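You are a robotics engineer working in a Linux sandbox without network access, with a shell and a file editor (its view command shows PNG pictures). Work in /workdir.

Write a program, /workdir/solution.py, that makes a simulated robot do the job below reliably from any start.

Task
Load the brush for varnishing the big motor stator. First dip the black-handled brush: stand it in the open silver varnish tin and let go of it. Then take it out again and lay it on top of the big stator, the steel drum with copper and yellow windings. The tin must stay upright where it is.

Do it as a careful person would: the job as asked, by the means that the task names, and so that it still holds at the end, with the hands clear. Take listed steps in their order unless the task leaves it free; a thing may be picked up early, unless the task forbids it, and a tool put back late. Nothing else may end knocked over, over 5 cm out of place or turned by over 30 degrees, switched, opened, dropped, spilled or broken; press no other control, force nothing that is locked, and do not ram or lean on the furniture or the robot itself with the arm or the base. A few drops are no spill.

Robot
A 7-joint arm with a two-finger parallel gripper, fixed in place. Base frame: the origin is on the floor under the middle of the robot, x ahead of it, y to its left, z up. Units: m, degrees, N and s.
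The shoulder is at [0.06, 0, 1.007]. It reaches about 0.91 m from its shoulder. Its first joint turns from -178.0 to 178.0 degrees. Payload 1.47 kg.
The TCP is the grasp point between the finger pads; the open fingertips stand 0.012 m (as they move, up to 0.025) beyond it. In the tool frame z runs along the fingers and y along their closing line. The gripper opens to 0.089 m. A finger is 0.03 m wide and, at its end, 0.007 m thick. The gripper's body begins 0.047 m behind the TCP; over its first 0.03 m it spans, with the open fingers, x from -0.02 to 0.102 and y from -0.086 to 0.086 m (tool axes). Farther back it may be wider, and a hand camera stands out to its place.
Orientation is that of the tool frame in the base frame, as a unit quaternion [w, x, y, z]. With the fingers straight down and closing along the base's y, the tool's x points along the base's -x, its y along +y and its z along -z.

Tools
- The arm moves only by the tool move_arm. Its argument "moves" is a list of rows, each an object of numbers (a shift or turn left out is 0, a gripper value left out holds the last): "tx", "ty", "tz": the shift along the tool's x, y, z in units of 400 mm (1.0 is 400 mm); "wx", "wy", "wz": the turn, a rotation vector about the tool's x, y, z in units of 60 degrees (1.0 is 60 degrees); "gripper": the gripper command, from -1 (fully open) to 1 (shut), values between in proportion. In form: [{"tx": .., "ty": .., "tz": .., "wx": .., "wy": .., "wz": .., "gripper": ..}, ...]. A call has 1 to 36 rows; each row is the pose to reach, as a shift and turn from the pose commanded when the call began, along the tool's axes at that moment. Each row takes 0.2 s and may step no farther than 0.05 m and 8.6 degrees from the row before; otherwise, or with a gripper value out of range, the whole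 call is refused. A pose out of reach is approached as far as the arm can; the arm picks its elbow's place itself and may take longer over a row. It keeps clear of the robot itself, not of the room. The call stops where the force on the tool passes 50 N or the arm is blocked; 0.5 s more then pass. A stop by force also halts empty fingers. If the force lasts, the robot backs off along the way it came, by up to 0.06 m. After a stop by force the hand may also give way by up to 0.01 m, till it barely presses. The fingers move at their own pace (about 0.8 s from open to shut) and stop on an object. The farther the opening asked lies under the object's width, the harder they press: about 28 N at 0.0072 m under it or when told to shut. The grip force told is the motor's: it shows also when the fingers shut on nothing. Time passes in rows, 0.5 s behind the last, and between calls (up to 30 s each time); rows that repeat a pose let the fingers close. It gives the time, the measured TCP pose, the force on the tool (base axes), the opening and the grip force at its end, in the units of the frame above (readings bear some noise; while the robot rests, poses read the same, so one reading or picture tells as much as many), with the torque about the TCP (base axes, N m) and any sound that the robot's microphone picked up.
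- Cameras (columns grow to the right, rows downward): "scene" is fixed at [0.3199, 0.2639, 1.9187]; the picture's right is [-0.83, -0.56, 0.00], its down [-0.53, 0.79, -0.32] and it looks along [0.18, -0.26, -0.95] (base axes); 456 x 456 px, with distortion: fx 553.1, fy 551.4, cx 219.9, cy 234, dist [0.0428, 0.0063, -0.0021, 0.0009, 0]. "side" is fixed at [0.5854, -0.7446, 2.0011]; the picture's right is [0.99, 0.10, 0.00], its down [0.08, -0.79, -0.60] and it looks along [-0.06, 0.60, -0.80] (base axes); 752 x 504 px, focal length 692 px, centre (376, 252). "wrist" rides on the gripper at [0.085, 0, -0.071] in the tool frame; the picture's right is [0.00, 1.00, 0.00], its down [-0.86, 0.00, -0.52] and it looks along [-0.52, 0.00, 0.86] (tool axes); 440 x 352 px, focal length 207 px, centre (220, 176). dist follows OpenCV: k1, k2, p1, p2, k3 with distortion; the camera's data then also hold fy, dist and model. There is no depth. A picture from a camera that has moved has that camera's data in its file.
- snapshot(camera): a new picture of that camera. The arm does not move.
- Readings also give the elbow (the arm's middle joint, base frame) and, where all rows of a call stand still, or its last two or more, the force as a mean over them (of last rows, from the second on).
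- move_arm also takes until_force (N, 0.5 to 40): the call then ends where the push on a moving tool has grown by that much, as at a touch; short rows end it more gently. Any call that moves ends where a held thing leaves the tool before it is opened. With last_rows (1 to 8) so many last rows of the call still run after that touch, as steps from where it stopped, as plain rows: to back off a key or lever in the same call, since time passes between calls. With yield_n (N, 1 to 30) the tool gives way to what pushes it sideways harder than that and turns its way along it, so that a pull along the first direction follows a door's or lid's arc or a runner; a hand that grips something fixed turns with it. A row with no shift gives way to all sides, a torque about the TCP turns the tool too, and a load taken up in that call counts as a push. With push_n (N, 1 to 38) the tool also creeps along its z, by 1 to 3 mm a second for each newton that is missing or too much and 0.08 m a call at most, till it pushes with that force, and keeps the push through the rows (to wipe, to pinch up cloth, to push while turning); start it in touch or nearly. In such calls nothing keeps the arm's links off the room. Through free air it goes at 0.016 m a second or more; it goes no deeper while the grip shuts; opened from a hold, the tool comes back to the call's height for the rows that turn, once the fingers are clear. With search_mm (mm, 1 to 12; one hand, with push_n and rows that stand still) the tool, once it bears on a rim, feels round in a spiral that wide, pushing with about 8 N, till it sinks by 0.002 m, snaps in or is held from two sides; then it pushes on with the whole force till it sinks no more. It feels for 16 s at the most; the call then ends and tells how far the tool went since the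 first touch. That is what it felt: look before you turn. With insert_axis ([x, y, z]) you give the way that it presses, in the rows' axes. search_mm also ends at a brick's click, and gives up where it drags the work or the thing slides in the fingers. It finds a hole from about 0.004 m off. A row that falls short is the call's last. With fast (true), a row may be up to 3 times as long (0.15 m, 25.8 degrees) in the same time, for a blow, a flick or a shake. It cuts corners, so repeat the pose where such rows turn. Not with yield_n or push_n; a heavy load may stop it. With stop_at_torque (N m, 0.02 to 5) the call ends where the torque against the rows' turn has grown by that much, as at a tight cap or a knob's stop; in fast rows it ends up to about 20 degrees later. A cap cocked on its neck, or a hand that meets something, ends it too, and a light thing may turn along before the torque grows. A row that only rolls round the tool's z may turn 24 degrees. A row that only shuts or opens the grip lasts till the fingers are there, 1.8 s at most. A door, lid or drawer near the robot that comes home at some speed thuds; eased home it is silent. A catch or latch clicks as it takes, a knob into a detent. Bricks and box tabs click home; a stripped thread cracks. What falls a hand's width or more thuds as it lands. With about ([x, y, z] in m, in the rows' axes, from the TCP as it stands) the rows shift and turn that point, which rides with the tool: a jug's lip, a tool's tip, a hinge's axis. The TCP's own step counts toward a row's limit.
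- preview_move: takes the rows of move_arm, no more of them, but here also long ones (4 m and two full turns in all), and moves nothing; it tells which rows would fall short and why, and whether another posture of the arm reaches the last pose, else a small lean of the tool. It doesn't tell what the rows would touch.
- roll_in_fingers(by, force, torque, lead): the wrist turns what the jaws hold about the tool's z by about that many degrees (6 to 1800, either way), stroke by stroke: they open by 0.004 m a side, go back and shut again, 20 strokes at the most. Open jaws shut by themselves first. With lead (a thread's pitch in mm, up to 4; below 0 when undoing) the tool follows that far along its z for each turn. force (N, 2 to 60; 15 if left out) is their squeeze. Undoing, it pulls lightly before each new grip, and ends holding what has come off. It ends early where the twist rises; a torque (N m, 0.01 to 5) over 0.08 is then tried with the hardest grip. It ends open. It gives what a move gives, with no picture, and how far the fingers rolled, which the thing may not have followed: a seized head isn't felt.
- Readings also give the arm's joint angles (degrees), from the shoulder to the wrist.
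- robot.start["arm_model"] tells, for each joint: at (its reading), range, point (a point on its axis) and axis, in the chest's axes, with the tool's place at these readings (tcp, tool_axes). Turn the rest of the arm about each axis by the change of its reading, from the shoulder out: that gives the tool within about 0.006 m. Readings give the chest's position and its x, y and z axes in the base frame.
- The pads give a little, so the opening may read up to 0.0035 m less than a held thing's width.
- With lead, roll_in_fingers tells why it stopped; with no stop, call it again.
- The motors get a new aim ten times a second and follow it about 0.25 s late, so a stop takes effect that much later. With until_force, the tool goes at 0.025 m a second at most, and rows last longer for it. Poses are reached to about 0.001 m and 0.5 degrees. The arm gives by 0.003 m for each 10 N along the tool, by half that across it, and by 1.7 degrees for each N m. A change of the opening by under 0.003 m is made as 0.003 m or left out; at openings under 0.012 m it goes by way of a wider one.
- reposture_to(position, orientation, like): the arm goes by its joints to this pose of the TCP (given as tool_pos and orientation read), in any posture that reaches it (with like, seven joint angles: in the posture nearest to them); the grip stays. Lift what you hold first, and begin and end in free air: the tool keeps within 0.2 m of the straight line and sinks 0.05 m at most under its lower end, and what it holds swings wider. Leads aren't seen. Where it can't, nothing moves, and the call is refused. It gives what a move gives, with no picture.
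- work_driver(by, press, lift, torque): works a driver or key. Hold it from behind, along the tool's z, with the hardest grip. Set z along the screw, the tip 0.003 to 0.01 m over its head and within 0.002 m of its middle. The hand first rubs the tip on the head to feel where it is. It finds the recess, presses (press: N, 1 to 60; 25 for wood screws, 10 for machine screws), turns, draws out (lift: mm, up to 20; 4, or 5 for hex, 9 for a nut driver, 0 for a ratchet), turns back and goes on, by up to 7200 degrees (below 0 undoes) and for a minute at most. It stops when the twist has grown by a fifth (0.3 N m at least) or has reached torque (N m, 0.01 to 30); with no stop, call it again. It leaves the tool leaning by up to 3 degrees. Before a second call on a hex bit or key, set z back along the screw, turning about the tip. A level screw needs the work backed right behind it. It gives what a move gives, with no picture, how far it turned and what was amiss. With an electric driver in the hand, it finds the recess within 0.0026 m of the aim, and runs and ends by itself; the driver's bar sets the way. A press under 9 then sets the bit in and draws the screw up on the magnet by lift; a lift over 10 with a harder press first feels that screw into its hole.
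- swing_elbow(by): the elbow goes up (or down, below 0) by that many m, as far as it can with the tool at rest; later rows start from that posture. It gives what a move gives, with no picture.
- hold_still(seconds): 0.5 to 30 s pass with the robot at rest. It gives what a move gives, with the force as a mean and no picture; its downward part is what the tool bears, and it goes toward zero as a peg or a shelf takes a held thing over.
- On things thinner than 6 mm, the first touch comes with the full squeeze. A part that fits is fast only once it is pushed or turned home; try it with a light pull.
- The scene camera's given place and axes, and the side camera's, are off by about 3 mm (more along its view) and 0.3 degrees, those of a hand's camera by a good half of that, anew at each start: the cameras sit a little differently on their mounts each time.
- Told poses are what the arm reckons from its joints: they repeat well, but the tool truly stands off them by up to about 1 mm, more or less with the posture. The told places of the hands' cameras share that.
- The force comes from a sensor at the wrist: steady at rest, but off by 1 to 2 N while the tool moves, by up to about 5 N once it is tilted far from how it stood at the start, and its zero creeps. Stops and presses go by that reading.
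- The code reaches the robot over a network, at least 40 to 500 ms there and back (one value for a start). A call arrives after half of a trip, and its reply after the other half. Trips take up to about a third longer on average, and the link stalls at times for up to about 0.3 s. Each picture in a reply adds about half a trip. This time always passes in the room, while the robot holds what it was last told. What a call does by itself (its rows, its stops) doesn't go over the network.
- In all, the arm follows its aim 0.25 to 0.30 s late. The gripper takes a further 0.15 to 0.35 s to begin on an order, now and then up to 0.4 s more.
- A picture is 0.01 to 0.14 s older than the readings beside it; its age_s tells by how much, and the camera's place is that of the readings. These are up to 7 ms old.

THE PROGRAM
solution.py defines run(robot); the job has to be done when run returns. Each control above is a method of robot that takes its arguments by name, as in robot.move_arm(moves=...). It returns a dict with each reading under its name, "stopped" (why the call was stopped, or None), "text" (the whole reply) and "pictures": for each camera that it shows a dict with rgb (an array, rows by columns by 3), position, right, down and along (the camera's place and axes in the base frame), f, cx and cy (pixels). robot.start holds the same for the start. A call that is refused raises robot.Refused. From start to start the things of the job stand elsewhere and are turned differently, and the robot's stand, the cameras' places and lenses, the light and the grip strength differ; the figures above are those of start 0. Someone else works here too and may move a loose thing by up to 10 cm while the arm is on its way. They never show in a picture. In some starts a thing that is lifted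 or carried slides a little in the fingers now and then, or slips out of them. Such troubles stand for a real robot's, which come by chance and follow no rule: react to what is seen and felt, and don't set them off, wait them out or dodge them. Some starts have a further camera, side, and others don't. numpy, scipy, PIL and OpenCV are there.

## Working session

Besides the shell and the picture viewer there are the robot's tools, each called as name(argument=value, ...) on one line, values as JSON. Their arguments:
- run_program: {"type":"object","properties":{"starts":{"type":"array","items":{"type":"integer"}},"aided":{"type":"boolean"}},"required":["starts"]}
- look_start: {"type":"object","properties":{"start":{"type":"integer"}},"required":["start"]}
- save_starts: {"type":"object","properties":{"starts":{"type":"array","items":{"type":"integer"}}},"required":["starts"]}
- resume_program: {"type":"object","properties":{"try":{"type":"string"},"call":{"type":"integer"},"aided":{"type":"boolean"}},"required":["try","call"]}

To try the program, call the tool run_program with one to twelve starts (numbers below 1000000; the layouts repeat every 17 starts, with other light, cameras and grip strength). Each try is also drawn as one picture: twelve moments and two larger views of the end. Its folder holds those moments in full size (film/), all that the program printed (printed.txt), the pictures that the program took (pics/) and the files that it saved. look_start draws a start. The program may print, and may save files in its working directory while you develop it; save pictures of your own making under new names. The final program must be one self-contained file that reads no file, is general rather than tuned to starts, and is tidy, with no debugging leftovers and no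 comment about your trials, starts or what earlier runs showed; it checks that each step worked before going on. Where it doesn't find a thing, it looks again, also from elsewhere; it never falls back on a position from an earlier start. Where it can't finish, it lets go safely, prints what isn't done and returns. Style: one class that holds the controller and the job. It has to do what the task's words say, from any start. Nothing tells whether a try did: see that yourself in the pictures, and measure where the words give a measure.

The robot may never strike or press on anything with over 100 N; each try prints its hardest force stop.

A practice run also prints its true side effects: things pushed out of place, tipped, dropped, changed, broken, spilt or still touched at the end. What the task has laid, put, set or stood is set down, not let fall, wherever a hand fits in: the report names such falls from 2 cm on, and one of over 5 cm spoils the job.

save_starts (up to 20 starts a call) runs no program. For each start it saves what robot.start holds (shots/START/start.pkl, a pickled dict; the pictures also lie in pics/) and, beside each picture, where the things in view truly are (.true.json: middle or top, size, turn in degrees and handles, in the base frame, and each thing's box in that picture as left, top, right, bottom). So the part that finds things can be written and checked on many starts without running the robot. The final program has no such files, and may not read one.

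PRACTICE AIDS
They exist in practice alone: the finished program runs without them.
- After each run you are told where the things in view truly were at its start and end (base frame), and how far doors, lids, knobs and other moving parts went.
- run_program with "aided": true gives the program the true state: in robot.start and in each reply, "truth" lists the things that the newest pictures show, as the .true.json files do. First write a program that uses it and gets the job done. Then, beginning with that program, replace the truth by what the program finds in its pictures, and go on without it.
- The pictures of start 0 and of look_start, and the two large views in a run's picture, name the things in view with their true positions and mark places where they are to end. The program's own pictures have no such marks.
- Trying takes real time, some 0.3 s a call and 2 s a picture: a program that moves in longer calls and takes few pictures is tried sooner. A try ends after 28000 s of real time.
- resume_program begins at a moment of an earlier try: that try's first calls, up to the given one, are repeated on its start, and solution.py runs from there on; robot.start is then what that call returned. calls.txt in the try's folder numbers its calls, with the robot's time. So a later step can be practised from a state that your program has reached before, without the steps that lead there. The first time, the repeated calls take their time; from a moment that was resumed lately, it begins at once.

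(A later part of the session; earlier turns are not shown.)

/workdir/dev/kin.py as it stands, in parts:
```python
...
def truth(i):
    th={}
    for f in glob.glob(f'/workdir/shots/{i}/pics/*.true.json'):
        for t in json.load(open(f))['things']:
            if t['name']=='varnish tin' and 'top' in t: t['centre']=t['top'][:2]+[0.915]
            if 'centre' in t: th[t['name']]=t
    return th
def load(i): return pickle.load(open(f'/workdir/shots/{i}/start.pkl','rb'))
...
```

run_program(starts=[0,7,8,9,10,11,12,13,14,15,16,17], aided=true)

```text
start 0: the program ran to its end; ended at 59 s after 62 calls; force stops 0; side effects: none; picture: runs/008_start0/film.png
truly, at the start (base frame, m): varnish brush middle [0.61, -0.207, 0.856], turned -7.0 degrees; large motor stator middle [0.564, 0.079, 0.944], turned -38.0 degrees; varnish tin middle [0.277, 0.187, 0.915], turned -113.0 degrees
truly, at the end (base frame, m): varnish brush middle [0.564, 0.07, 1.04], turned 89.0 degrees; varnish tin top [0.277, 0.187, 0.854], turned -113.0 degrees; large motor stator middle [0.564, 0.079, 0.944], turned -38.0 degrees; varnish brush bristles middle [0.565, 0.164, 1.04], turned to 0.2 degrees (shut -40.0, open 40.0); cardboard sheet middle [0.585, 0.102, 0.852], turned -52.0 degrees; blue wire offcut middle [0.695, -0.049, 0.853], turned 175.0 degrees; blue wire offcut middle [0.712, -0.023, 0.855], turned -169.0 degrees; blue wire offcut middle [0.703, -0.075, 0.851], turned 137.0 degrees; small red pliers handle middle [0.811, -0.029, 0.855], turned to 0.0 degrees (shut 0.0, open 32.0); small red pliers middle [0.825, -0.019, 0.855], turned 101.0 degrees; varnish tin middle [0.277, 0.187, 0.915], turned -113.0 degrees; combination pliers middle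 [0.796, -0.203, 0.857], turned -13.0 degrees; combination pliers handle middle [0.79, -0.233, 0.857], turned to -0.0 degrees (shut 0.0, open 32.0); tangled copper wad middle [0.931, 0.032, 0.899], turned -84.0 degrees; steel pin punch middle [0.781, 0.273, 0.855], turned 38.0 degrees; wooden stirring stick middle [0.83, 0.227, 0.854], turned 28.0 degrees
truly, parts that move: varnish brush bristles turns from -40 (shut) to 40 (open) degrees: 0.2 at the start, -1.4 to 0.3 on the way, 0.2 at the end; combination pliers handle turns from 0 (shut) to 32 (open) degrees: -0 at the start, -0 to -0 on the way, -0 at the end; small red pliers handle turns from 0 (shut) to 32 (open) degrees: 0 at the start, 0 to 0 on the way, 0 at the end; small steel pliers handle turns from 0 (shut) to 32 (open) degrees: -0 at the start, -0 to -0 on the way, -0 at the end; diagonal pliers handle turns from 0 (shut) to 32 (open) degrees: 0 at the start, 0 to 0 on the way, 0 at the end

start 7: the program crashed; ended at 18 s after 20 calls; force stops 0; side effects: varnish brush is still touched; picture: runs/008_start7/film.png
truly, at the start (base frame, m): varnish brush middle [0.679, -0.18, 0.856], turned 35.0 degrees; large motor stator middle [0.634, 0.079, 0.944], turned -38.0 degrees
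truly, at the end (base frame, m): varnish brush middle [0.68, -0.181, 1.103], turned 34.0 degrees; large motor stator middle [0.634, 0.079, 0.944], turned -38.0 degrees; varnish brush bristles middle [0.757, -0.128, 1.106], turned to 0.3 degrees (shut -40.0, open 40.0); blue wire offcut middle [0.774, -0.075, 0.851], turned 137.0 degrees; combination pliers middle [0.867, -0.204, 0.857], turned -13.0 degrees; combination pliers handle middle [0.861, -0.233, 0.857], turned to -0.0 degrees (shut 0.0, open 32.0); slot closing strip middle [0.833, -0.322, 0.851], turned -19.0 degrees; thin sleeving offcut middle [0.852, -0.278, 0.851], turned -147.0 degrees; blue wire offcut middle [0.782, -0.023, 0.855], turned -169.0 degrees; short white sleeving middle [0.901, -0.315, 0.853]; small red pliers handle middle [0.882, -0.029, 0.855], turned to 0.0 degrees (shut 0.0, open 32.0); cardboard sheet middle [0.656, 0.101, 0.852], turned -52.0 degrees; blue lead wire middle [0.947, -0.212, 0.852]; small red pliers middle [0.896, -0.02, 0.855], turned 101.0 degrees; small steel pliers middle [0.963, -0.31, 0.852], turned 95.0 degrees; small steel pliers handle middle [0.978, -0.312, 0.852], turned to -0.0 degrees (shut 0.0, open 32.0)
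truly, parts that move: varnish brush bristles turns from -40 (shut) to 40 (open) degrees: 0.2 at the start, 0.2 to 0.3 on the way, 0.3 at the end; combination pliers handle turns from 0 (shut) to 32 (open) degrees: -0 at the start, -0 to -0 on the way, -0 at the end; small red pliers handle turns from 0 (shut) to 32 (open) degrees: 0 at the start, 0 to 0 on the way, 0 at the end; small steel pliers handle turns from 0 (shut) to 32 (open) degrees: -0 at the start, -0 to -0 on the way, -0 at the end
Traceback (most recent call last):
  File "solution.py", line 139, in run
    s.pick(); s.dip(); s.lay()
              ~~~~~^^
  File "solution.py", line 109, in dip
    s.snap('scene'); tin=np.array(s.truth['varnish tin']['centre']); tin[2]=0.85
                                  ~~~~~~~^^^^^^^^^^^^^^^
KeyError: 'varnish tin'

start 8: the program ran to its end; ended at 64 s after 65 calls; force stops 0; side effects: none; picture: runs/008_start8/film.png
truly, at the start (base frame, m): varnish brush middle [0.689, -0.227, 0.856], turned 47.0 degrees; large motor stator middle [0.599, 0.044, 0.944], turned -38.0 degrees; varnish tin middle [0.421, 0.241, 0.915], turned -23.0 degrees; wire lacing hook middle [0.305, 0.315, 0.855], turned -149.0 degrees; small screwdriver middle [0.242, 0.327, 0.86], turned -133.0 degrees; wooden tamping stick middle [0.235, 0.365, 0.861], turned -127.0 degrees; fibre slot drift middle [0.355, 0.369, 0.853], turned 2.0 degrees; gas lighter middle [0.206, 0.392, 0.855], turned -133.0 degrees
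truly, at the end (base frame, m): varnish brush middle [0.599, 0.036, 1.04], turned 84.0 degrees; large motor stator middle [0.599, 0.044, 0.944], turned -38.0 degrees; varnish brush bristles middle [0.608, 0.129, 1.04], turned to 0.2 degrees (shut -40.0, open 40.0); cardboard sheet middle [0.621, 0.066, 0.852], turned -52.0 degrees; blue wire offcut middle [0.731, -0.084, 0.853], turned 174.0 degrees; blue wire offcut middle [0.747, -0.059, 0.855], turned -169.0 degrees; blue wire offcut middle [0.739, -0.111, 0.851], turned 137.0 degrees; small red pliers handle middle [0.847, -0.064, 0.855], turned to 0.0 degrees (shut 0.0, open 32.0); varnish tin middle [0.421, 0.241, 0.915], turned -23.0 degrees; small red pliers middle [0.86, -0.055, 0.855], turned 101.0 degrees; combination pliers middle [0.831, -0.239, 0.857], turned -13.0 degrees; combination pliers handle middle [0.825, -0.269, 0.857], turned to -0.0 degrees (shut 0.0, open 32.0); steel pin punch middle [0.816, 0.237, 0.855], turned 38.0 degrees; tangled copper wad middle [0.966, -0.004, 0.899], turned -84.0 degrees; wooden stirring stick middle [0.865, 0.192, 0.854], turned 28.0 degrees
truly, parts that move: varnish brush bristles turns from -40 (shut) to 40 (open) degrees: 0.2 at the start, -1.5 to 0.3 on the way, 0.2 at the end; combination pliers handle turns from 0 (shut) to 32 (open) degrees: -0 at the start, -0 to -0 on the way, -0 at the end; small red pliers handle turns from 0 (shut) to 32 (open) degrees: 0 at the start, 0 to 0 on the way, 0 at the end; small steel pliers handle turns from 0 (shut) to 32 (open) degrees: -0 at the start, -0 to -0 on the way, -0 at the end

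start 9: the program ran to its end; ended at 56 s after 61 calls; force stops 0; side effects: none; picture: runs/008_start9/film.png
truly, at the start (base frame, m): varnish brush middle [0.54, -0.075, 0.856], turned 108.0 degrees; large motor stator middle [0.599, 0.115, 0.944], turned -38.0 degrees
truly, at the end (base frame, m): varnish brush middle [0.599, 0.107, 1.04], turned 92.0 degrees; large motor stator middle [0.599, 0.115, 0.944], turned -38.0 degrees; varnish brush bristles middle [0.595, 0.201, 1.04], turned to 0.2 degrees (shut -40.0, open 40.0); cardboard sheet middle [0.621, 0.137, 0.852], turned -52.0 degrees; blue wire offcut middle [0.731, -0.013, 0.853], turned 174.0 degrees; blue wire offcut middle [0.747, 0.012, 0.855], turned -169.0 degrees; blue wire offcut middle [0.739, -0.04, 0.851], turned 137.0 degrees; small red pliers handle middle [0.847, 0.007, 0.855], turned to 0.0 degrees (shut 0.0, open 32.0); small red pliers middle [0.86, 0.016, 0.855], turned 101.0 degrees; varnish tin middle [0.327, 0.221, 0.915], turned 66.0 degrees; combination pliers middle [0.831, -0.168, 0.857], turned -13.0 degrees; combination pliers handle middle [0.826, -0.198, 0.857], turned to -0.0 degrees (shut 0.0, open 32.0); tangled copper wad middle [0.966, 0.067, 0.899], turned -84.0 degrees; steel pin punch middle [0.816, 0.308, 0.855], turned 38.0 degrees; wooden stirring stick middle [0.865, 0.263, 0.854], turned 28.0 degrees; tangled copper wad middle [0.966, 0.133, 0.899], turned -84.0 degrees
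truly, parts that move: varnish brush bristles turns from -40 (shut) to 40 (open) degrees: -0.3 at the start, -2.2 to 0.3 on the way, 0.2 at the end; combination pliers handle turns from 0 (shut) to 32 (open) degrees: -0 at the start, -0 to -0 on the way, -0 at the end; small red pliers handle turns from 0 (shut) to 32 (open) degrees: 0 at the start, 0 to 0 on the way, 0 at the end; diagonal pliers handle turns from 0 (shut) to 32 (open) degrees: 0 at the start, 0 to 0 on the way, 0 at the end

start 10: the program ran to its end; ended at 92 s after 64 calls; force stops 0; side effects: none; picture: runs/008_start10/film.png
truly, at the start (base frame, m): varnish brush middle [0.554, -0.247, 0.856], turned -35.0 degrees; large motor stator middle [0.528, 0.044, 0.944], turned -38.0 degrees; varnish tin middle [0.357, 0.279, 0.915], turned -55.0 degrees; fibre slot drift middle [0.284, 0.369, 0.853], turned 2.0 degrees; wire lacing hook middle [0.235, 0.315, 0.855], turned -149.0 degrees
truly, at the end (base frame, m): varnish brush middle [0.527, 0.036, 1.04], turned 85.0 degrees; large motor stator middle [0.528, 0.044, 0.944], turned -38.0 degrees; varnish brush bristles middle [0.535, 0.129, 1.04], turned to 0.2 degrees (shut -40.0, open 40.0); cardboard sheet middle [0.55, 0.066, 0.852], turned -52.0 degrees; blue wire offcut middle [0.66, -0.084, 0.853], turned 174.0 degrees; blue wire offcut middle [0.676, -0.059, 0.855], turned -169.0 degrees; blue wire offcut middle [0.668, -0.111, 0.851], turned 137.0 degrees; small red pliers handle middle [0.776, -0.064, 0.855], turned to 0.0 degrees (shut 0.0, open 32.0); small red pliers middle [0.79, -0.055, 0.855], turned 101.0 degrees; varnish tin middle [0.357, 0.279, 0.915], turned -55.0 degrees; combination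 pliers middle [0.76, -0.239, 0.857], turned -13.0 degrees; combination pliers handle middle [0.755, -0.269, 0.857], turned to -0.0 degrees (shut 0.0, open 32.0); steel pin punch middle [0.746, 0.237, 0.855], turned 38.0 degrees; tangled copper wad middle [0.895, -0.004, 0.899], turned -84.0 degrees; wooden stirring stick middle [0.795, 0.192, 0.854], turned 28.0 degrees
truly, parts that move: varnish brush bristles turns from -40 (shut) to 40 (open) degrees: 0.2 at the start, -1.4 to 0.3 on the way, 0.2 at the end; combination pliers handle turns from 0 (shut) to 32 (open) degrees: -0 at the start, -0 to -0 on the way, -0 at the end; small red pliers handle turns from 0 (shut) to 32 (open) degrees: 0 at the start, 0 to 0 on the way, 0 at the end; lighter button slides from 0 (shut) to 4 (open) mm: -0 at the start, -0 to -0 on the way, -0 at the end

start 11: the program ran to its end; ended at 60 s after 63 calls; force stops 0; side effects: none; picture: runs/008_start11/film.png
truly, at the start (base frame, m): varnish brush middle [0.699, -0.23, 0.856], turned -74.0 degrees; large motor stator middle [0.634, 0.079, 0.944], turned -38.0 degrees; varnish tin middle [0.368, 0.192, 0.915], turned 135.0 degrees; wire lacing hook middle [0.341, 0.351, 0.855], turned -149.0 degrees; small screwdriver middle [0.277, 0.362, 0.86], turned -133.0 degrees; wooden tamping stick middle [0.27, 0.4, 0.861], turned -127.0 degrees; fibre slot drift middle [0.39, 0.405, 0.853], turned 2.0 degrees
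truly, at the end (base frame, m): varnish brush middle [0.633, 0.07, 1.04], turned 89.0 degrees; large motor stator middle [0.634, 0.079, 0.944], turned -38.0 degrees; varnish brush bristles middle [0.635, 0.163, 1.04], turned to 0.2 degrees (shut -40.0, open 40.0); cardboard sheet middle [0.656, 0.102, 0.852], turned -52.0 degrees; blue wire offcut middle [0.766, -0.049, 0.853], turned 175.0 degrees; blue wire offcut middle [0.782, -0.023, 0.855], turned -169.0 degrees; blue wire offcut middle [0.774, -0.075, 0.851], turned 137.0 degrees; small red pliers handle middle [0.882, -0.029, 0.855], turned to 0.0 degrees (shut 0.0, open 32.0); small red pliers middle [0.896, -0.019, 0.855], turned 101.0 degrees; varnish tin middle [0.368, 0.192, 0.915], turned 135.0 degrees; combination pliers middle [0.867, -0.203, 0.857], turned -13.0 degrees; combination pliers handle middle [0.861, -0.233, 0.857], turned to -0.0 degrees (shut 0.0, open 32.0); tangled copper wad middle [1.001, 0.032, 0.899], turned -84.0 degrees; steel pin punch middle [0.852, 0.273, 0.855], turned 38.0 degrees; wooden stirring stick middle [0.901, 0.227, 0.854], turned 28.0 degrees; tangled copper wad middle [1.001, 0.098, 0.899], turned -84.0 degrees
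truly, parts that move: varnish brush bristles turns from -40 (shut) to 40 (open) degrees: 0.2 at the start, -0.7 to 0.3 on the way, 0.2 at the end; combination pliers handle turns from 0 (shut) to 32 (open) degrees: -0 at the start, -0 to -0 on the way, -0 at the end; small red pliers handle turns from 0 (shut) to 32 (open) degrees: 0 at the start, 0 to 0 on the way, 0 at the end; small steel pliers handle turns from 0 (shut) to 32 (open) degrees: -0 at the start, -0 to -0 on the way, -0 at the end; diagonal pliers handle turns from 0 (shut) to 32 (open) degrees: 0 at the start, 0 to 0 on the way, 0 at the end

start 12: the program ran to its end; ended at 93 s after 61 calls; force stops 0; side effects: none; picture: runs/008_start12/film.png
truly, at the start (base frame, m): varnish brush middle [0.268, -0.56, 0.856], turned 82.0 degrees; large motor stator middle [0.454, -0.443, 0.944], turned -84.0 degrees; varnish tin middle [0.506, -0.182, 0.915], turned -7.0 degrees; wire lacing hook middle [0.439, -0.043, 0.855], turned 166.0 degrees; small screwdriver middle [0.402, 0.01, 0.86], turned -178.0 degrees; wooden tamping stick middle [0.424, 0.041, 0.861], turned -172.0 degrees; fibre slot drift middle [0.512, -0.04, 0.853], turned -43.0 degrees; lighter button middle [0.386, 0.074, 0.855], slid to -0.0 (shut 0.0, open 0.004); gas lighter middle [0.423, 0.082, 0.855], turned -178.0 degrees
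truly, at the end (base frame, m): varnish brush middle [0.446, -0.448, 1.04], turned 31.0 degrees; large motor stator middle [0.455, -0.443, 0.944], turned -84.0 degrees; varnish brush bristles middle [0.526, -0.399, 1.04], turned to 0.3 degrees (shut -40.0, open 40.0); cardboard sheet middle [0.486, -0.442, 0.852], turned -97.0 degrees; blue wire offcut middle [0.457, -0.627, 0.853], turned 129.0 degrees; blue wire offcut middle [0.487, -0.62, 0.855], turned 146.0 degrees; blue wire offcut middle [0.444, -0.651, 0.851], turned 92.0 degrees; small red pliers handle middle [0.553, -0.694, 0.855], turned to 0.0 degrees (shut 0.0, open 32.0); varnish tin middle [0.506, -0.182, 0.915], turned -7.0 degrees; small red pliers middle [0.569, -0.697, 0.855], turned 56.0 degrees; combination pliers middle [0.418, -0.807, 0.857], turned -58.0 degrees; combination pliers handle middle [0.394, -0.824, 0.857], turned to -0.0 degrees (shut 0.0, open 32.0); steel pin punch middle [0.745, -0.46, 0.855], turned -7.0 degrees
truly, parts that move: lighter button slides from 0 (shut) to 4 (open) mm: -0 at the start, -0 to -0 on the way, -0 at the end; varnish brush bristles turns from -40 (shut) to 40 (open) degrees: 0.2 at the start, -1.7 to 0.3 on the way, 0.3 at the end; combination pliers handle turns from 0 (shut) to 32 (open) degrees: -0 at the start, -0 to -0 on the way, -0 at the end; small red pliers handle turns from 0 (shut) to 32 (open) degrees: 0 at the start, 0 to 0 on the way, 0 at the end

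start 13: the program ran to its end; ended at 80 s after 67 calls; force stops 0; side effects: none; picture: runs/008_start13/film.png
truly, at the start (base frame, m): varnish brush middle [0.507, -0.13, 0.856], turned -52.0 degrees; large motor stator middle [0.599, 0.044, 0.944], turned -38.0 degrees
truly, at the end (base frame, m): varnish brush middle [0.598, 0.036, 1.04], turned 85.0 degrees; large motor stator middle [0.599, 0.044, 0.944], turned -38.0 degrees; varnish brush bristles middle [0.607, 0.129, 1.04], turned to 0.2 degrees (shut -40.0, open 40.0); cardboard sheet middle [0.621, 0.066, 0.852], turned -52.0 degrees; blue wire offcut middle [0.731, -0.084, 0.853], turned 174.0 degrees; blue wire offcut middle [0.747, -0.058, 0.855], turned -169.0 degrees; blue wire offcut middle [0.739, -0.11, 0.851], turned 137.0 degrees; varnish tin middle [0.351, 0.162, 0.915], turned -134.0 degrees; small red pliers handle middle [0.847, -0.064, 0.855], turned to 0.0 degrees (shut 0.0, open 32.0); small red pliers middle [0.86, -0.055, 0.855], turned 101.0 degrees; combination pliers middle [0.831, -0.239, 0.857], turned -13.0 degrees; combination pliers handle middle [0.826, -0.268, 0.857], turned to -0.0 degrees (shut 0.0, open 32.0); tangled copper wad middle [0.966, -0.004, 0.899], turned -84.0 degrees; steel pin punch middle [0.816, 0.238, 0.855], turned 38.0 degrees; wooden stirring stick middle [0.865, 0.192, 0.854], turned 28.0 degrees
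truly, parts that move: varnish brush bristles turns from -40 (shut) to 40 (open) degrees: 0.2 at the start, -1 to 0.3 on the way, 0.2 at the end; small red pliers handle turns from 0 (shut) to 32 (open) degrees: 0 at the start, 0 to 0 on the way, 0 at the end; combination pliers handle turns from 0 (shut) to 32 (open) degrees: -0 at the start, -0 to -0 on the way, -0 at the end; lighter button slides from 0 (shut) to 4 (open) mm: -0 at the start, -0 to -0 on the way, -0 at the end; diagonal pliers handle turns from 0 (shut) to 32 (open) degrees: 0 at the start, 0 to 0 on the way, 0 at the end

start 14: the program ran to its end; ended at 65 s after 63 calls; force stops 0; side effects: none; picture: runs/008_start14/film.png
truly, at the start (base frame, m): varnish brush middle [0.519, -0.216, 0.856], turned -50.0 degrees; large motor stator middle [0.564, 0.009, 0.944], turned -38.0 degrees; varnish tin middle [0.388, 0.221, 0.915], turned 128.0 degrees; fibre slot drift middle [0.319, 0.334, 0.853], turned 2.0 degrees; wire lacing hook middle [0.27, 0.28, 0.855], turned -149.0 degrees; small screwdriver middle [0.206, 0.291, 0.86], turned -133.0 degrees; wooden tamping stick middle [0.2, 0.329, 0.861], turned -127.0 degrees; gas lighter middle [0.17, 0.357, 0.855], turned -133.0 degrees; lighter button middle [0.15, 0.326, 0.855], slid to -0.0 (shut 0.0, open 0.004); lacing twine roll middle [0.247, 0.487, 0.877], turned -71.0 degrees
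truly, at the end (base frame, m): varnish brush middle [0.563, -0.002, 1.04], turned 81.0 degrees; large motor stator middle [0.564, 0.009, 0.944], turned -38.0 degrees; varnish brush bristles middle [0.577, 0.091, 1.04], turned to 0.2 degrees (shut -40.0, open 40.0); cardboard sheet middle [0.585, 0.031, 0.852], turned -52.0 degrees; blue wire offcut middle [0.695, -0.12, 0.853], turned 175.0 degrees; blue wire offcut middle [0.712, -0.094, 0.855], turned -169.0 degrees; blue wire offcut middle [0.703, -0.146, 0.851], turned 137.0 degrees; small red pliers handle middle [0.811, -0.099, 0.855], turned to 0.0 degrees (shut 0.0, open 32.0); small red pliers middle [0.825, -0.09, 0.855], turned 101.0 degrees; varnish tin middle [0.388, 0.221, 0.915], turned 128.0 degrees; combination pliers middle [0.796, -0.274, 0.857], turned -13.0 degrees; combination pliers handle middle [0.79, -0.304, 0.857], turned to -0.0 degrees (shut 0.0, open 32.0); steel pin punch middle [0.781, 0.202, 0.855], turned 38.0 degrees; tangled copper wad middle [0.931, -0.039, 0.899], turned -84.0 degrees
truly, parts that move: lighter button slides from 0 (shut) to 4 (open) mm: -0 at the start, -0 to -0 on the way, -0 at the end; varnish brush bristles turns from -40 (shut) to 40 (open) degrees: 0.2 at the start, -1.4 to 0.3 on the way, 0.2 at the end; combination pliers handle turns from 0 (shut) to 32 (open) degrees: -0 at the start, -0 to -0 on the way, -0 at the end; small red pliers handle turns from 0 (shut) to 32 (open) degrees: 0 at the start, 0 to 0 on the way, 0 at the end

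start 15: the program crashed; ended at 18 s after 22 calls; force stops 0; side effects: varnish brush is still touched; picture: runs/008_start15/film.png
truly, at the start (base frame, m): varnish brush middle [0.611, -0.296, 0.856], turned 127.0 degrees; large motor stator middle [0.599, -0.027, 0.944], turned -38.0 degrees; varnish brush bristles middle [0.554, -0.221, 0.856], turned to 0.2 degrees (shut -40.0, open 40.0)
truly, at the end (base frame, m): varnish brush middle [0.616, -0.3, 1.087], turned 127.0 degrees; large motor stator middle [0.599, -0.027, 0.944], turned -38.0 degrees; varnish brush bristles middle [0.561, -0.227, 1.065], turned to 0.2 degrees (shut -40.0, open 40.0); slot closing strip middle [0.798, -0.428, 0.851], turned -19.0 degrees; combination pliers middle [0.831, -0.31, 0.857], turned -13.0 degrees; combination pliers handle middle [0.826, -0.339, 0.857], turned to -0.0 degrees (shut 0.0, open 32.0); thin sleeving offcut middle [0.817, -0.383, 0.851], turned -147.0 degrees; short white sleeving middle [0.865, -0.421, 0.853]; blue wire offcut middle [0.747, -0.129, 0.855], turned -169.0 degrees; blue lead wire middle [0.912, -0.317, 0.852]; small red pliers handle middle [0.847, -0.135, 0.855], turned to 0.0 degrees (shut 0.0, open 32.0); small steel pliers middle [0.928, -0.416, 0.852], turned 95.0 degrees; small red pliers middle [0.86, -0.125, 0.855], turned 101.0 degrees; small steel pliers handle middle [0.942, -0.417, 0.852], turned to -0.0 degrees (shut 0.0, open 32.0); cardboard sheet middle [0.621, -0.005, 0.852], turned -52.0 degrees; pen middle [0.998, -0.35, 0.856], turned -51.0 degrees
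truly, parts that move: varnish brush bristles turns from -40 (shut) to 40 (open) degrees: 0.2 at the start, 0.2 to 0.2 on the way, 0.2 at the end; combination pliers handle turns from 0 (shut) to 32 (open) degrees: -0 at the start, -0 to -0 on the way, -0 at the end; small red pliers handle turns from 0 (shut) to 32 (open) degrees: 0 at the start, 0 to 0 on the way, 0 at the end; small steel pliers handle turns from 0 (shut) to 32 (open) degrees: -0 at the start, -0 to -0 on the way, -0 at the end
Traceback (most recent call last):
  File "solution.py", line 139, in run
    s.pick(); s.dip(); s.lay()
              ~~~~~^^
  File "solution.py", line 109, in dip
    s.snap('scene'); tin=np.array(s.truth['varnish tin']['centre']); tin[2]=0.85
                                  ~~~~~~~^^^^^^^^^^^^^^^
KeyError: 'varnish tin'

start 16: the program ran to its end; ended at 57 s after 57 calls; force stops 0; side effects: none; picture: runs/008_start16/film.png
truly, at the start (base frame, m): varnish brush middle [0.659, -0.211, 0.856], turned 39.0 degrees; varnish tin top [0.366, 0.183, 0.854], turned 103.0 degrees; large motor stator middle [0.599, 0.044, 0.944], turned -38.0 degrees
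truly, at the end (base frame, m): varnish brush middle [0.598, 0.034, 1.04], turned 85.0 degrees; large motor stator middle [0.599, 0.044, 0.944], turned -38.0 degrees; varnish brush bristles middle [0.606, 0.127, 1.04], turned to 0.3 degrees (shut -40.0, open 40.0); cardboard sheet middle [0.621, 0.066, 0.852], turned -52.0 degrees; blue wire offcut middle [0.731, -0.084, 0.853], turned 174.0 degrees; blue wire offcut middle [0.747, -0.058, 0.855], turned -169.0 degrees; blue wire offcut middle [0.739, -0.11, 0.851], turned 137.0 degrees; small red pliers handle middle [0.847, -0.064, 0.855], turned to 0.0 degrees (shut 0.0, open 32.0); varnish tin middle [0.366, 0.183, 0.915], turned 103.0 degrees; small red pliers middle [0.86, -0.055, 0.855], turned 101.0 degrees; combination pliers middle [0.831, -0.239, 0.857], turned -13.0 degrees; combination pliers handle middle [0.826, -0.268, 0.857], turned to -0.0 degrees (shut 0.0, open 32.0); tangled copper wad middle [0.966, -0.004, 0.899], turned -84.0 degrees; steel pin punch middle [0.816, 0.238, 0.855], turned 38.0 degrees; wooden stirring stick middle [0.865, 0.192, 0.854], turned 28.0 degrees
truly, parts that move: varnish brush bristles turns from -40 (shut) to 40 (open) degrees: 0.2 at the start, -1.3 to 0.3 on the way, 0.3 at the end; combination pliers handle turns from 0 (shut) to 32 (open) degrees: -0 at the start, -0 to -0 on the way, -0 at the end; small red pliers handle turns from 0 (shut) to 32 (open) degrees: 0 at the start, 0 to 0 on the way, 0 at the end; small steel pliers handle turns from 0 (shut) to 32 (open) degrees: -0 at the start, -0 to -0 on the way, -0 at the end; lighter button slides from 0 (shut) to 4 (open) mm: -0 at the start, -0 to -0 on the way, -0 at the end; diagonal pliers handle turns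 from 0 (shut) to 32 (open) degrees: 0 at the start, 0 to 0 on the way, 0 at the end

start 17: the program ran to its end; ended at 71 s after 67 calls; force stops 0; side effects: none; picture: runs/008_start17/film.png
truly, at the start (base frame, m): varnish brush middle [0.61, -0.207, 0.856], turned -7.0 degrees; large motor stator middle [0.564, 0.079, 0.944], turned -38.0 degrees; varnish tin middle [0.277, 0.187, 0.915], turned -113.0 degrees; fibre slot drift middle [0.319, 0.404, 0.853], turned 2.0 degrees; wire lacing hook middle [0.27, 0.351, 0.855], turned -149.0 degrees; small screwdriver middle [0.206, 0.362, 0.86], turned -133.0 degrees; wooden tamping stick middle [0.2, 0.4, 0.861], turned -127.0 degrees; gas lighter middle [0.17, 0.428, 0.855], turned -133.0 degrees; lacing twine roll middle [0.247, 0.558, 0.877], turned -71.0 degrees
truly, at the end (base frame, m): varnish brush middle [0.564, 0.071, 1.04], turned 88.0 degrees; varnish tin top [0.277, 0.187, 0.854], turned -113.0 degrees; large motor stator middle [0.564, 0.079, 0.944], turned -38.0 degrees; varnish brush bristles middle [0.567, 0.165, 1.04], turned to 0.2 degrees (shut -40.0, open 40.0); cardboard sheet middle [0.585, 0.102, 0.852], turned -52.0 degrees; blue wire offcut middle [0.695, -0.049, 0.853], turned 175.0 degrees; blue wire offcut middle [0.712, -0.023, 0.855], turned -169.0 degrees; blue wire offcut middle [0.703, -0.075, 0.851], turned 137.0 degrees; small red pliers handle middle [0.811, -0.029, 0.855], turned to 0.0 degrees (shut 0.0, open 32.0); small red pliers middle [0.825, -0.019, 0.855], turned 101.0 degrees; varnish tin middle [0.277, 0.187, 0.915], turned -113.0 degrees; combination pliers middle [0.796, -0.203, 0.857], turned -13.0 degrees; combination pliers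 handle middle [0.79, -0.233, 0.857], turned to -0.0 degrees (shut 0.0, open 32.0); tangled copper wad middle [0.931, 0.032, 0.899], turned -84.0 degrees; steel pin punch middle [0.781, 0.273, 0.855], turned 38.0 degrees; wooden stirring stick middle [0.83, 0.227, 0.854], turned 28.0 degrees
truly, parts that move: varnish brush bristles turns from -40 (shut) to 40 (open) degrees: 0.2 at the start, -1 to 0.3 on the way, 0.2 at the end; small red pliers handle turns from 0 (shut) to 32 (open) degrees: 0 at the start, 0 to 0 on the way, 0 at the end; combination pliers handle turns from 0 (shut) to 32 (open) degrees: -0 at the start, -0 to -0 on the way, -0 at the end; diagonal pliers handle turns from 0 (shut) to 32 (open) degrees: 0 at the start, 0 to 0 on the way, 0 at the end
```

```bash
cd /workdir; python3 dev/logsum.py 008
```

```text
008_start0 maxsw 33.0 minez 1.26
     {'out of reach, approached as far as the arm can': 'row 1'}
     {'out of reach, approached as far as the arm can': 'row 1'}
     {'out of reach, approached as far as the arm can': 'row 1'}
008_start7 maxsw 14.0 minez 1.22
008_start8 maxsw 21.0 minez 1.18
008_start9 maxsw 25.0 minez 1.27
     {'out of reach, approached as far as the arm can': 'row 1'}
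008_start10 maxsw 29.0 minez 1.25
     {'out of reach, approached as far as the arm can': 'row 1'}
008_start11 maxsw 32.0 minez 1.19
     {'out of reach, approached as far as the arm can': 'row 1'}
008_start12 maxsw 18.0 minez 1.2
     {'out of reach, approached as far as the arm can': 'row 1'}
008_start13 maxsw 32.0 minez 1.27
     {'out of reach, approached as far as the arm can': 'row 1'}
008_start14 maxsw 19.0 minez 1.26
008_start15 maxsw 11.0 minez 1.16
008_start16 maxsw 14.0 minez 1.23
008_start17 maxsw 23.0 minez 1.27
```

save_starts(starts=[17,18,19,20,21,22,23,24,25,26,27,28,29,30,31,32,33,34,35,36])

```text
shots/17: start.pkl, pics/000_scene.true.json, pics/000_wrist.true.json, pics/000_side.true.json
shots/18: start.pkl, pics/000_scene.true.json, pics/000_wrist.true.json, pics/000_side.true.json
shots/19: start.pkl, pics/000_scene.true.json, pics/000_wrist.true.json, pics/000_side.true.json
shots/20: start.pkl, pics/000_scene.true.json, pics/000_wrist.true.json, pics/000_side.true.json
shots/21: start.pkl, pics/000_scene.true.json, pics/000_wrist.true.json, pics/000_side.true.json
shots/22: start.pkl, pics/000_scene.true.json, pics/000_wrist.true.json, pics/000_side.true.json
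shots/23: start.pkl, pics/000_scene.true.json, pics/000_wrist.true.json, pics/000_side.true.json
shots/24: start.pkl, pics/000_scene.true.json, pics/000_wrist.true.json, pics/000_side.true.json
shots/25: start.pkl, pics/000_scene.true.json, pics/000_wrist.true.json, pics/000_side.true.json
shots/26: start.pkl, pics/000_scene.true.json, pics/000_wrist.true.json, pics/000_side.true.json
shots/27: start.pkl, pics/000_scene.true.json, pics/000_wrist.true.json, pics/000_side.true.json
shots/28: start.pkl, pics/000_scene.true.json, pics/000_wrist.true.json, pics/000_side.true.json
shots/29: start.pkl, pics/000_scene.true.json, pics/000_wrist.true.json, pics/000_side.true.json
shots/30: start.pkl, pics/000_scene.true.json, pics/000_wrist.true.json, pics/000_side.true.json
shots/31: start.pkl, pics/000_scene.true.json, pics/000_wrist.true.json, pics/000_side.true.json
shots/32: start.pkl, pics/000_scene.true.json, pics/000_wrist.true.json, pics/000_side.true.json
shots/33: start.pkl, pics/000_scene.true.json, pics/000_wrist.true.json, pics/000_side.true.json
shots/34: start.pkl, pics/000_scene.true.json, pics/000_wrist.true.json, pics/000_side.true.json
shots/35: start.pkl, pics/000_scene.true.json, pics/000_wrist.true.json, pics/000_side.true.json
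shots/36: start.pkl, pics/000_scene.true.json, pics/000_wrist.true.json, pics/000_side.true.json
```

save_starts(starts=[37,38,39,40,41,42,43,44,45,46,47,48,49,50,51,52,53,54,55,56])

```text
shots/37: start.pkl, pics/000_scene.true.json, pics/000_wrist.true.json, pics/000_side.true.json
shots/38: start.pkl, pics/000_scene.true.json, pics/000_wrist.true.json, pics/000_side.true.json
shots/39: start.pkl, pics/000_scene.true.json, pics/000_wrist.true.json, pics/000_side.true.json
shots/40: start.pkl, pics/000_scene.true.json, pics/000_wrist.true.json, pics/000_side.true.json
shots/41: start.pkl, pics/000_scene.true.json, pics/000_wrist.true.json, pics/000_side.true.json
shots/42: start.pkl, pics/000_scene.true.json, pics/000_wrist.true.json, pics/000_side.true.json
shots/43: start.pkl, pics/000_scene.true.json, pics/000_wrist.true.json, pics/000_side.true.json
shots/44: start.pkl, pics/000_scene.true.json, pics/000_wrist.true.json, pics/000_side.true.json
shots/45: start.pkl, pics/000_scene.true.json, pics/000_wrist.true.json, pics/000_side.true.json
shots/46: start.pkl, pics/000_scene.true.json, pics/000_wrist.true.json, pics/000_side.true.json
shots/47: start.pkl, pics/000_scene.true.json, pics/000_wrist.true.json, pics/000_side.true.json
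shots/48: start.pkl, pics/000_scene.true.json, pics/000_wrist.true.json, pics/000_side.true.json
shots/49: start.pkl, pics/000_scene.true.json, pics/000_wrist.true.json, pics/000_side.true.json
shots/50: start.pkl, pics/000_scene.true.json, pics/000_wrist.true.json, pics/000_side.true.json
shots/51: start.pkl, pics/000_scene.true.json, pics/000_wrist.true.json, pics/000_side.true.json
shots/52: start.pkl, pics/000_scene.true.json, pics/000_wrist.true.json, pics/000_side.true.json
shots/53: start.pkl, pics/000_scene.true.json, pics/000_wrist.true.json, pics/000_side.true.json
shots/54: start.pkl, pics/000_scene.true.json, pics/000_wrist.true.json, pics/000_side.true.json
shots/55: start.pkl, pics/000_scene.true.json, pics/000_wrist.true.json, pics/000_side.true.json
shots/56: start.pkl, pics/000_scene.true.json, pics/000_wrist.true.json, pics/000_side.true.json
```

```bash
cd /workdir/dev; python3 - <<'E'
from kin import *
np.set_printoptions(precision=3,suppress=True,linewidth=200)
rows=[];cams=[]
for i in range(57):
    s=load(i); w,x,y,z=s['orientation']; R=Ro.from_quat([x,y,z,w]).as_matrix(); c=s['pictures']['wrist']
    rows.append(np.r_[R.T@(c['position']-s['tool_pos']),R.T@c['along'],c['f'],c['cx'],c['cy'],'dist' in c,c['rgb'].shape[:2],s['tool_pos'],s['pictures']['scene']['f'],s['pictures']['scene']['rgb'].mean(),c['rgb'].mean()])
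    cams.append(len(s['pictures']))
rows=np.array(rows,float); print(rows.min(0)); print(rows.max(0)); print(cams)
for i in (0,17,34,51,9,26,43):
    t=truth(i); print(i,[t[n]['centre'] for n in ('varnish brush','large motor stator') if n in t],load(i)['pictures']['scene']['position'],load(i)['tool_pos'])
E
```

```text
[  0.084  -0.001  -0.072  -0.518  -0.002   0.855 207.    220.    176.      0.    352.    440.      0.021  -0.32    1.179 364.6   114.855  96.526]
[  0.086   0.001  -0.071  -0.515   0.002   0.857 207.    220.    176.      0.    352.    440.      0.449   0.369   1.28  621.6   168.423 154.977]
[3, 3, 3, 3, 3, 3, 3, 3, 3, 3, 3, 3, 3, 3, 3, 3, 3, 3, 3, 3, 3, 3, 3, 3, 3, 3, 3, 3, 3, 3, 3, 3, 3, 3, 3, 3, 3, 3, 3, 3, 3, 3, 3, 3, 3, 3, 3, 3, 3, 3, 3, 3, 3, 3, 3, 3, 3]
0 [[0.61, -0.207, 0.856], [0.564, 0.079, 0.944]] [0.32  0.264 1.919] [0.3145, -0.0608, 1.1995]
17 [[0.61, -0.207, 0.856], [0.564, 0.079, 0.944]] [ 0.379 -0.034  1.948] [0.3448, 0.3027, 1.2221]
34 [[0.61, -0.207, 0.856], [0.564, 0.079, 0.944]] [ 0.356 -0.143  1.929] [0.3545, 0.1667, 1.2404]
51 [[0.61, -0.207, 0.856], [0.564, 0.079, 0.944]] [0.26  0.046 2.291] [0.4192, 0.0321, 1.2043]
9 [[0.54, -0.075, 0.856], [0.599, 0.115, 0.944]] [0.416 0.416 1.816] [0.2982, -0.1175, 1.2796]
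26 [[0.54, -0.075, 0.856], [0.599, 0.115, 0.944]] [0.368 0.247 1.864] [0.3623, -0.149, 1.2246]
43 [[0.54, -0.075, 0.856], [0.599, 0.115, 0.944]] [0.31  0.458 2.168] [0.3406, 0.1487, 1.2687]
```

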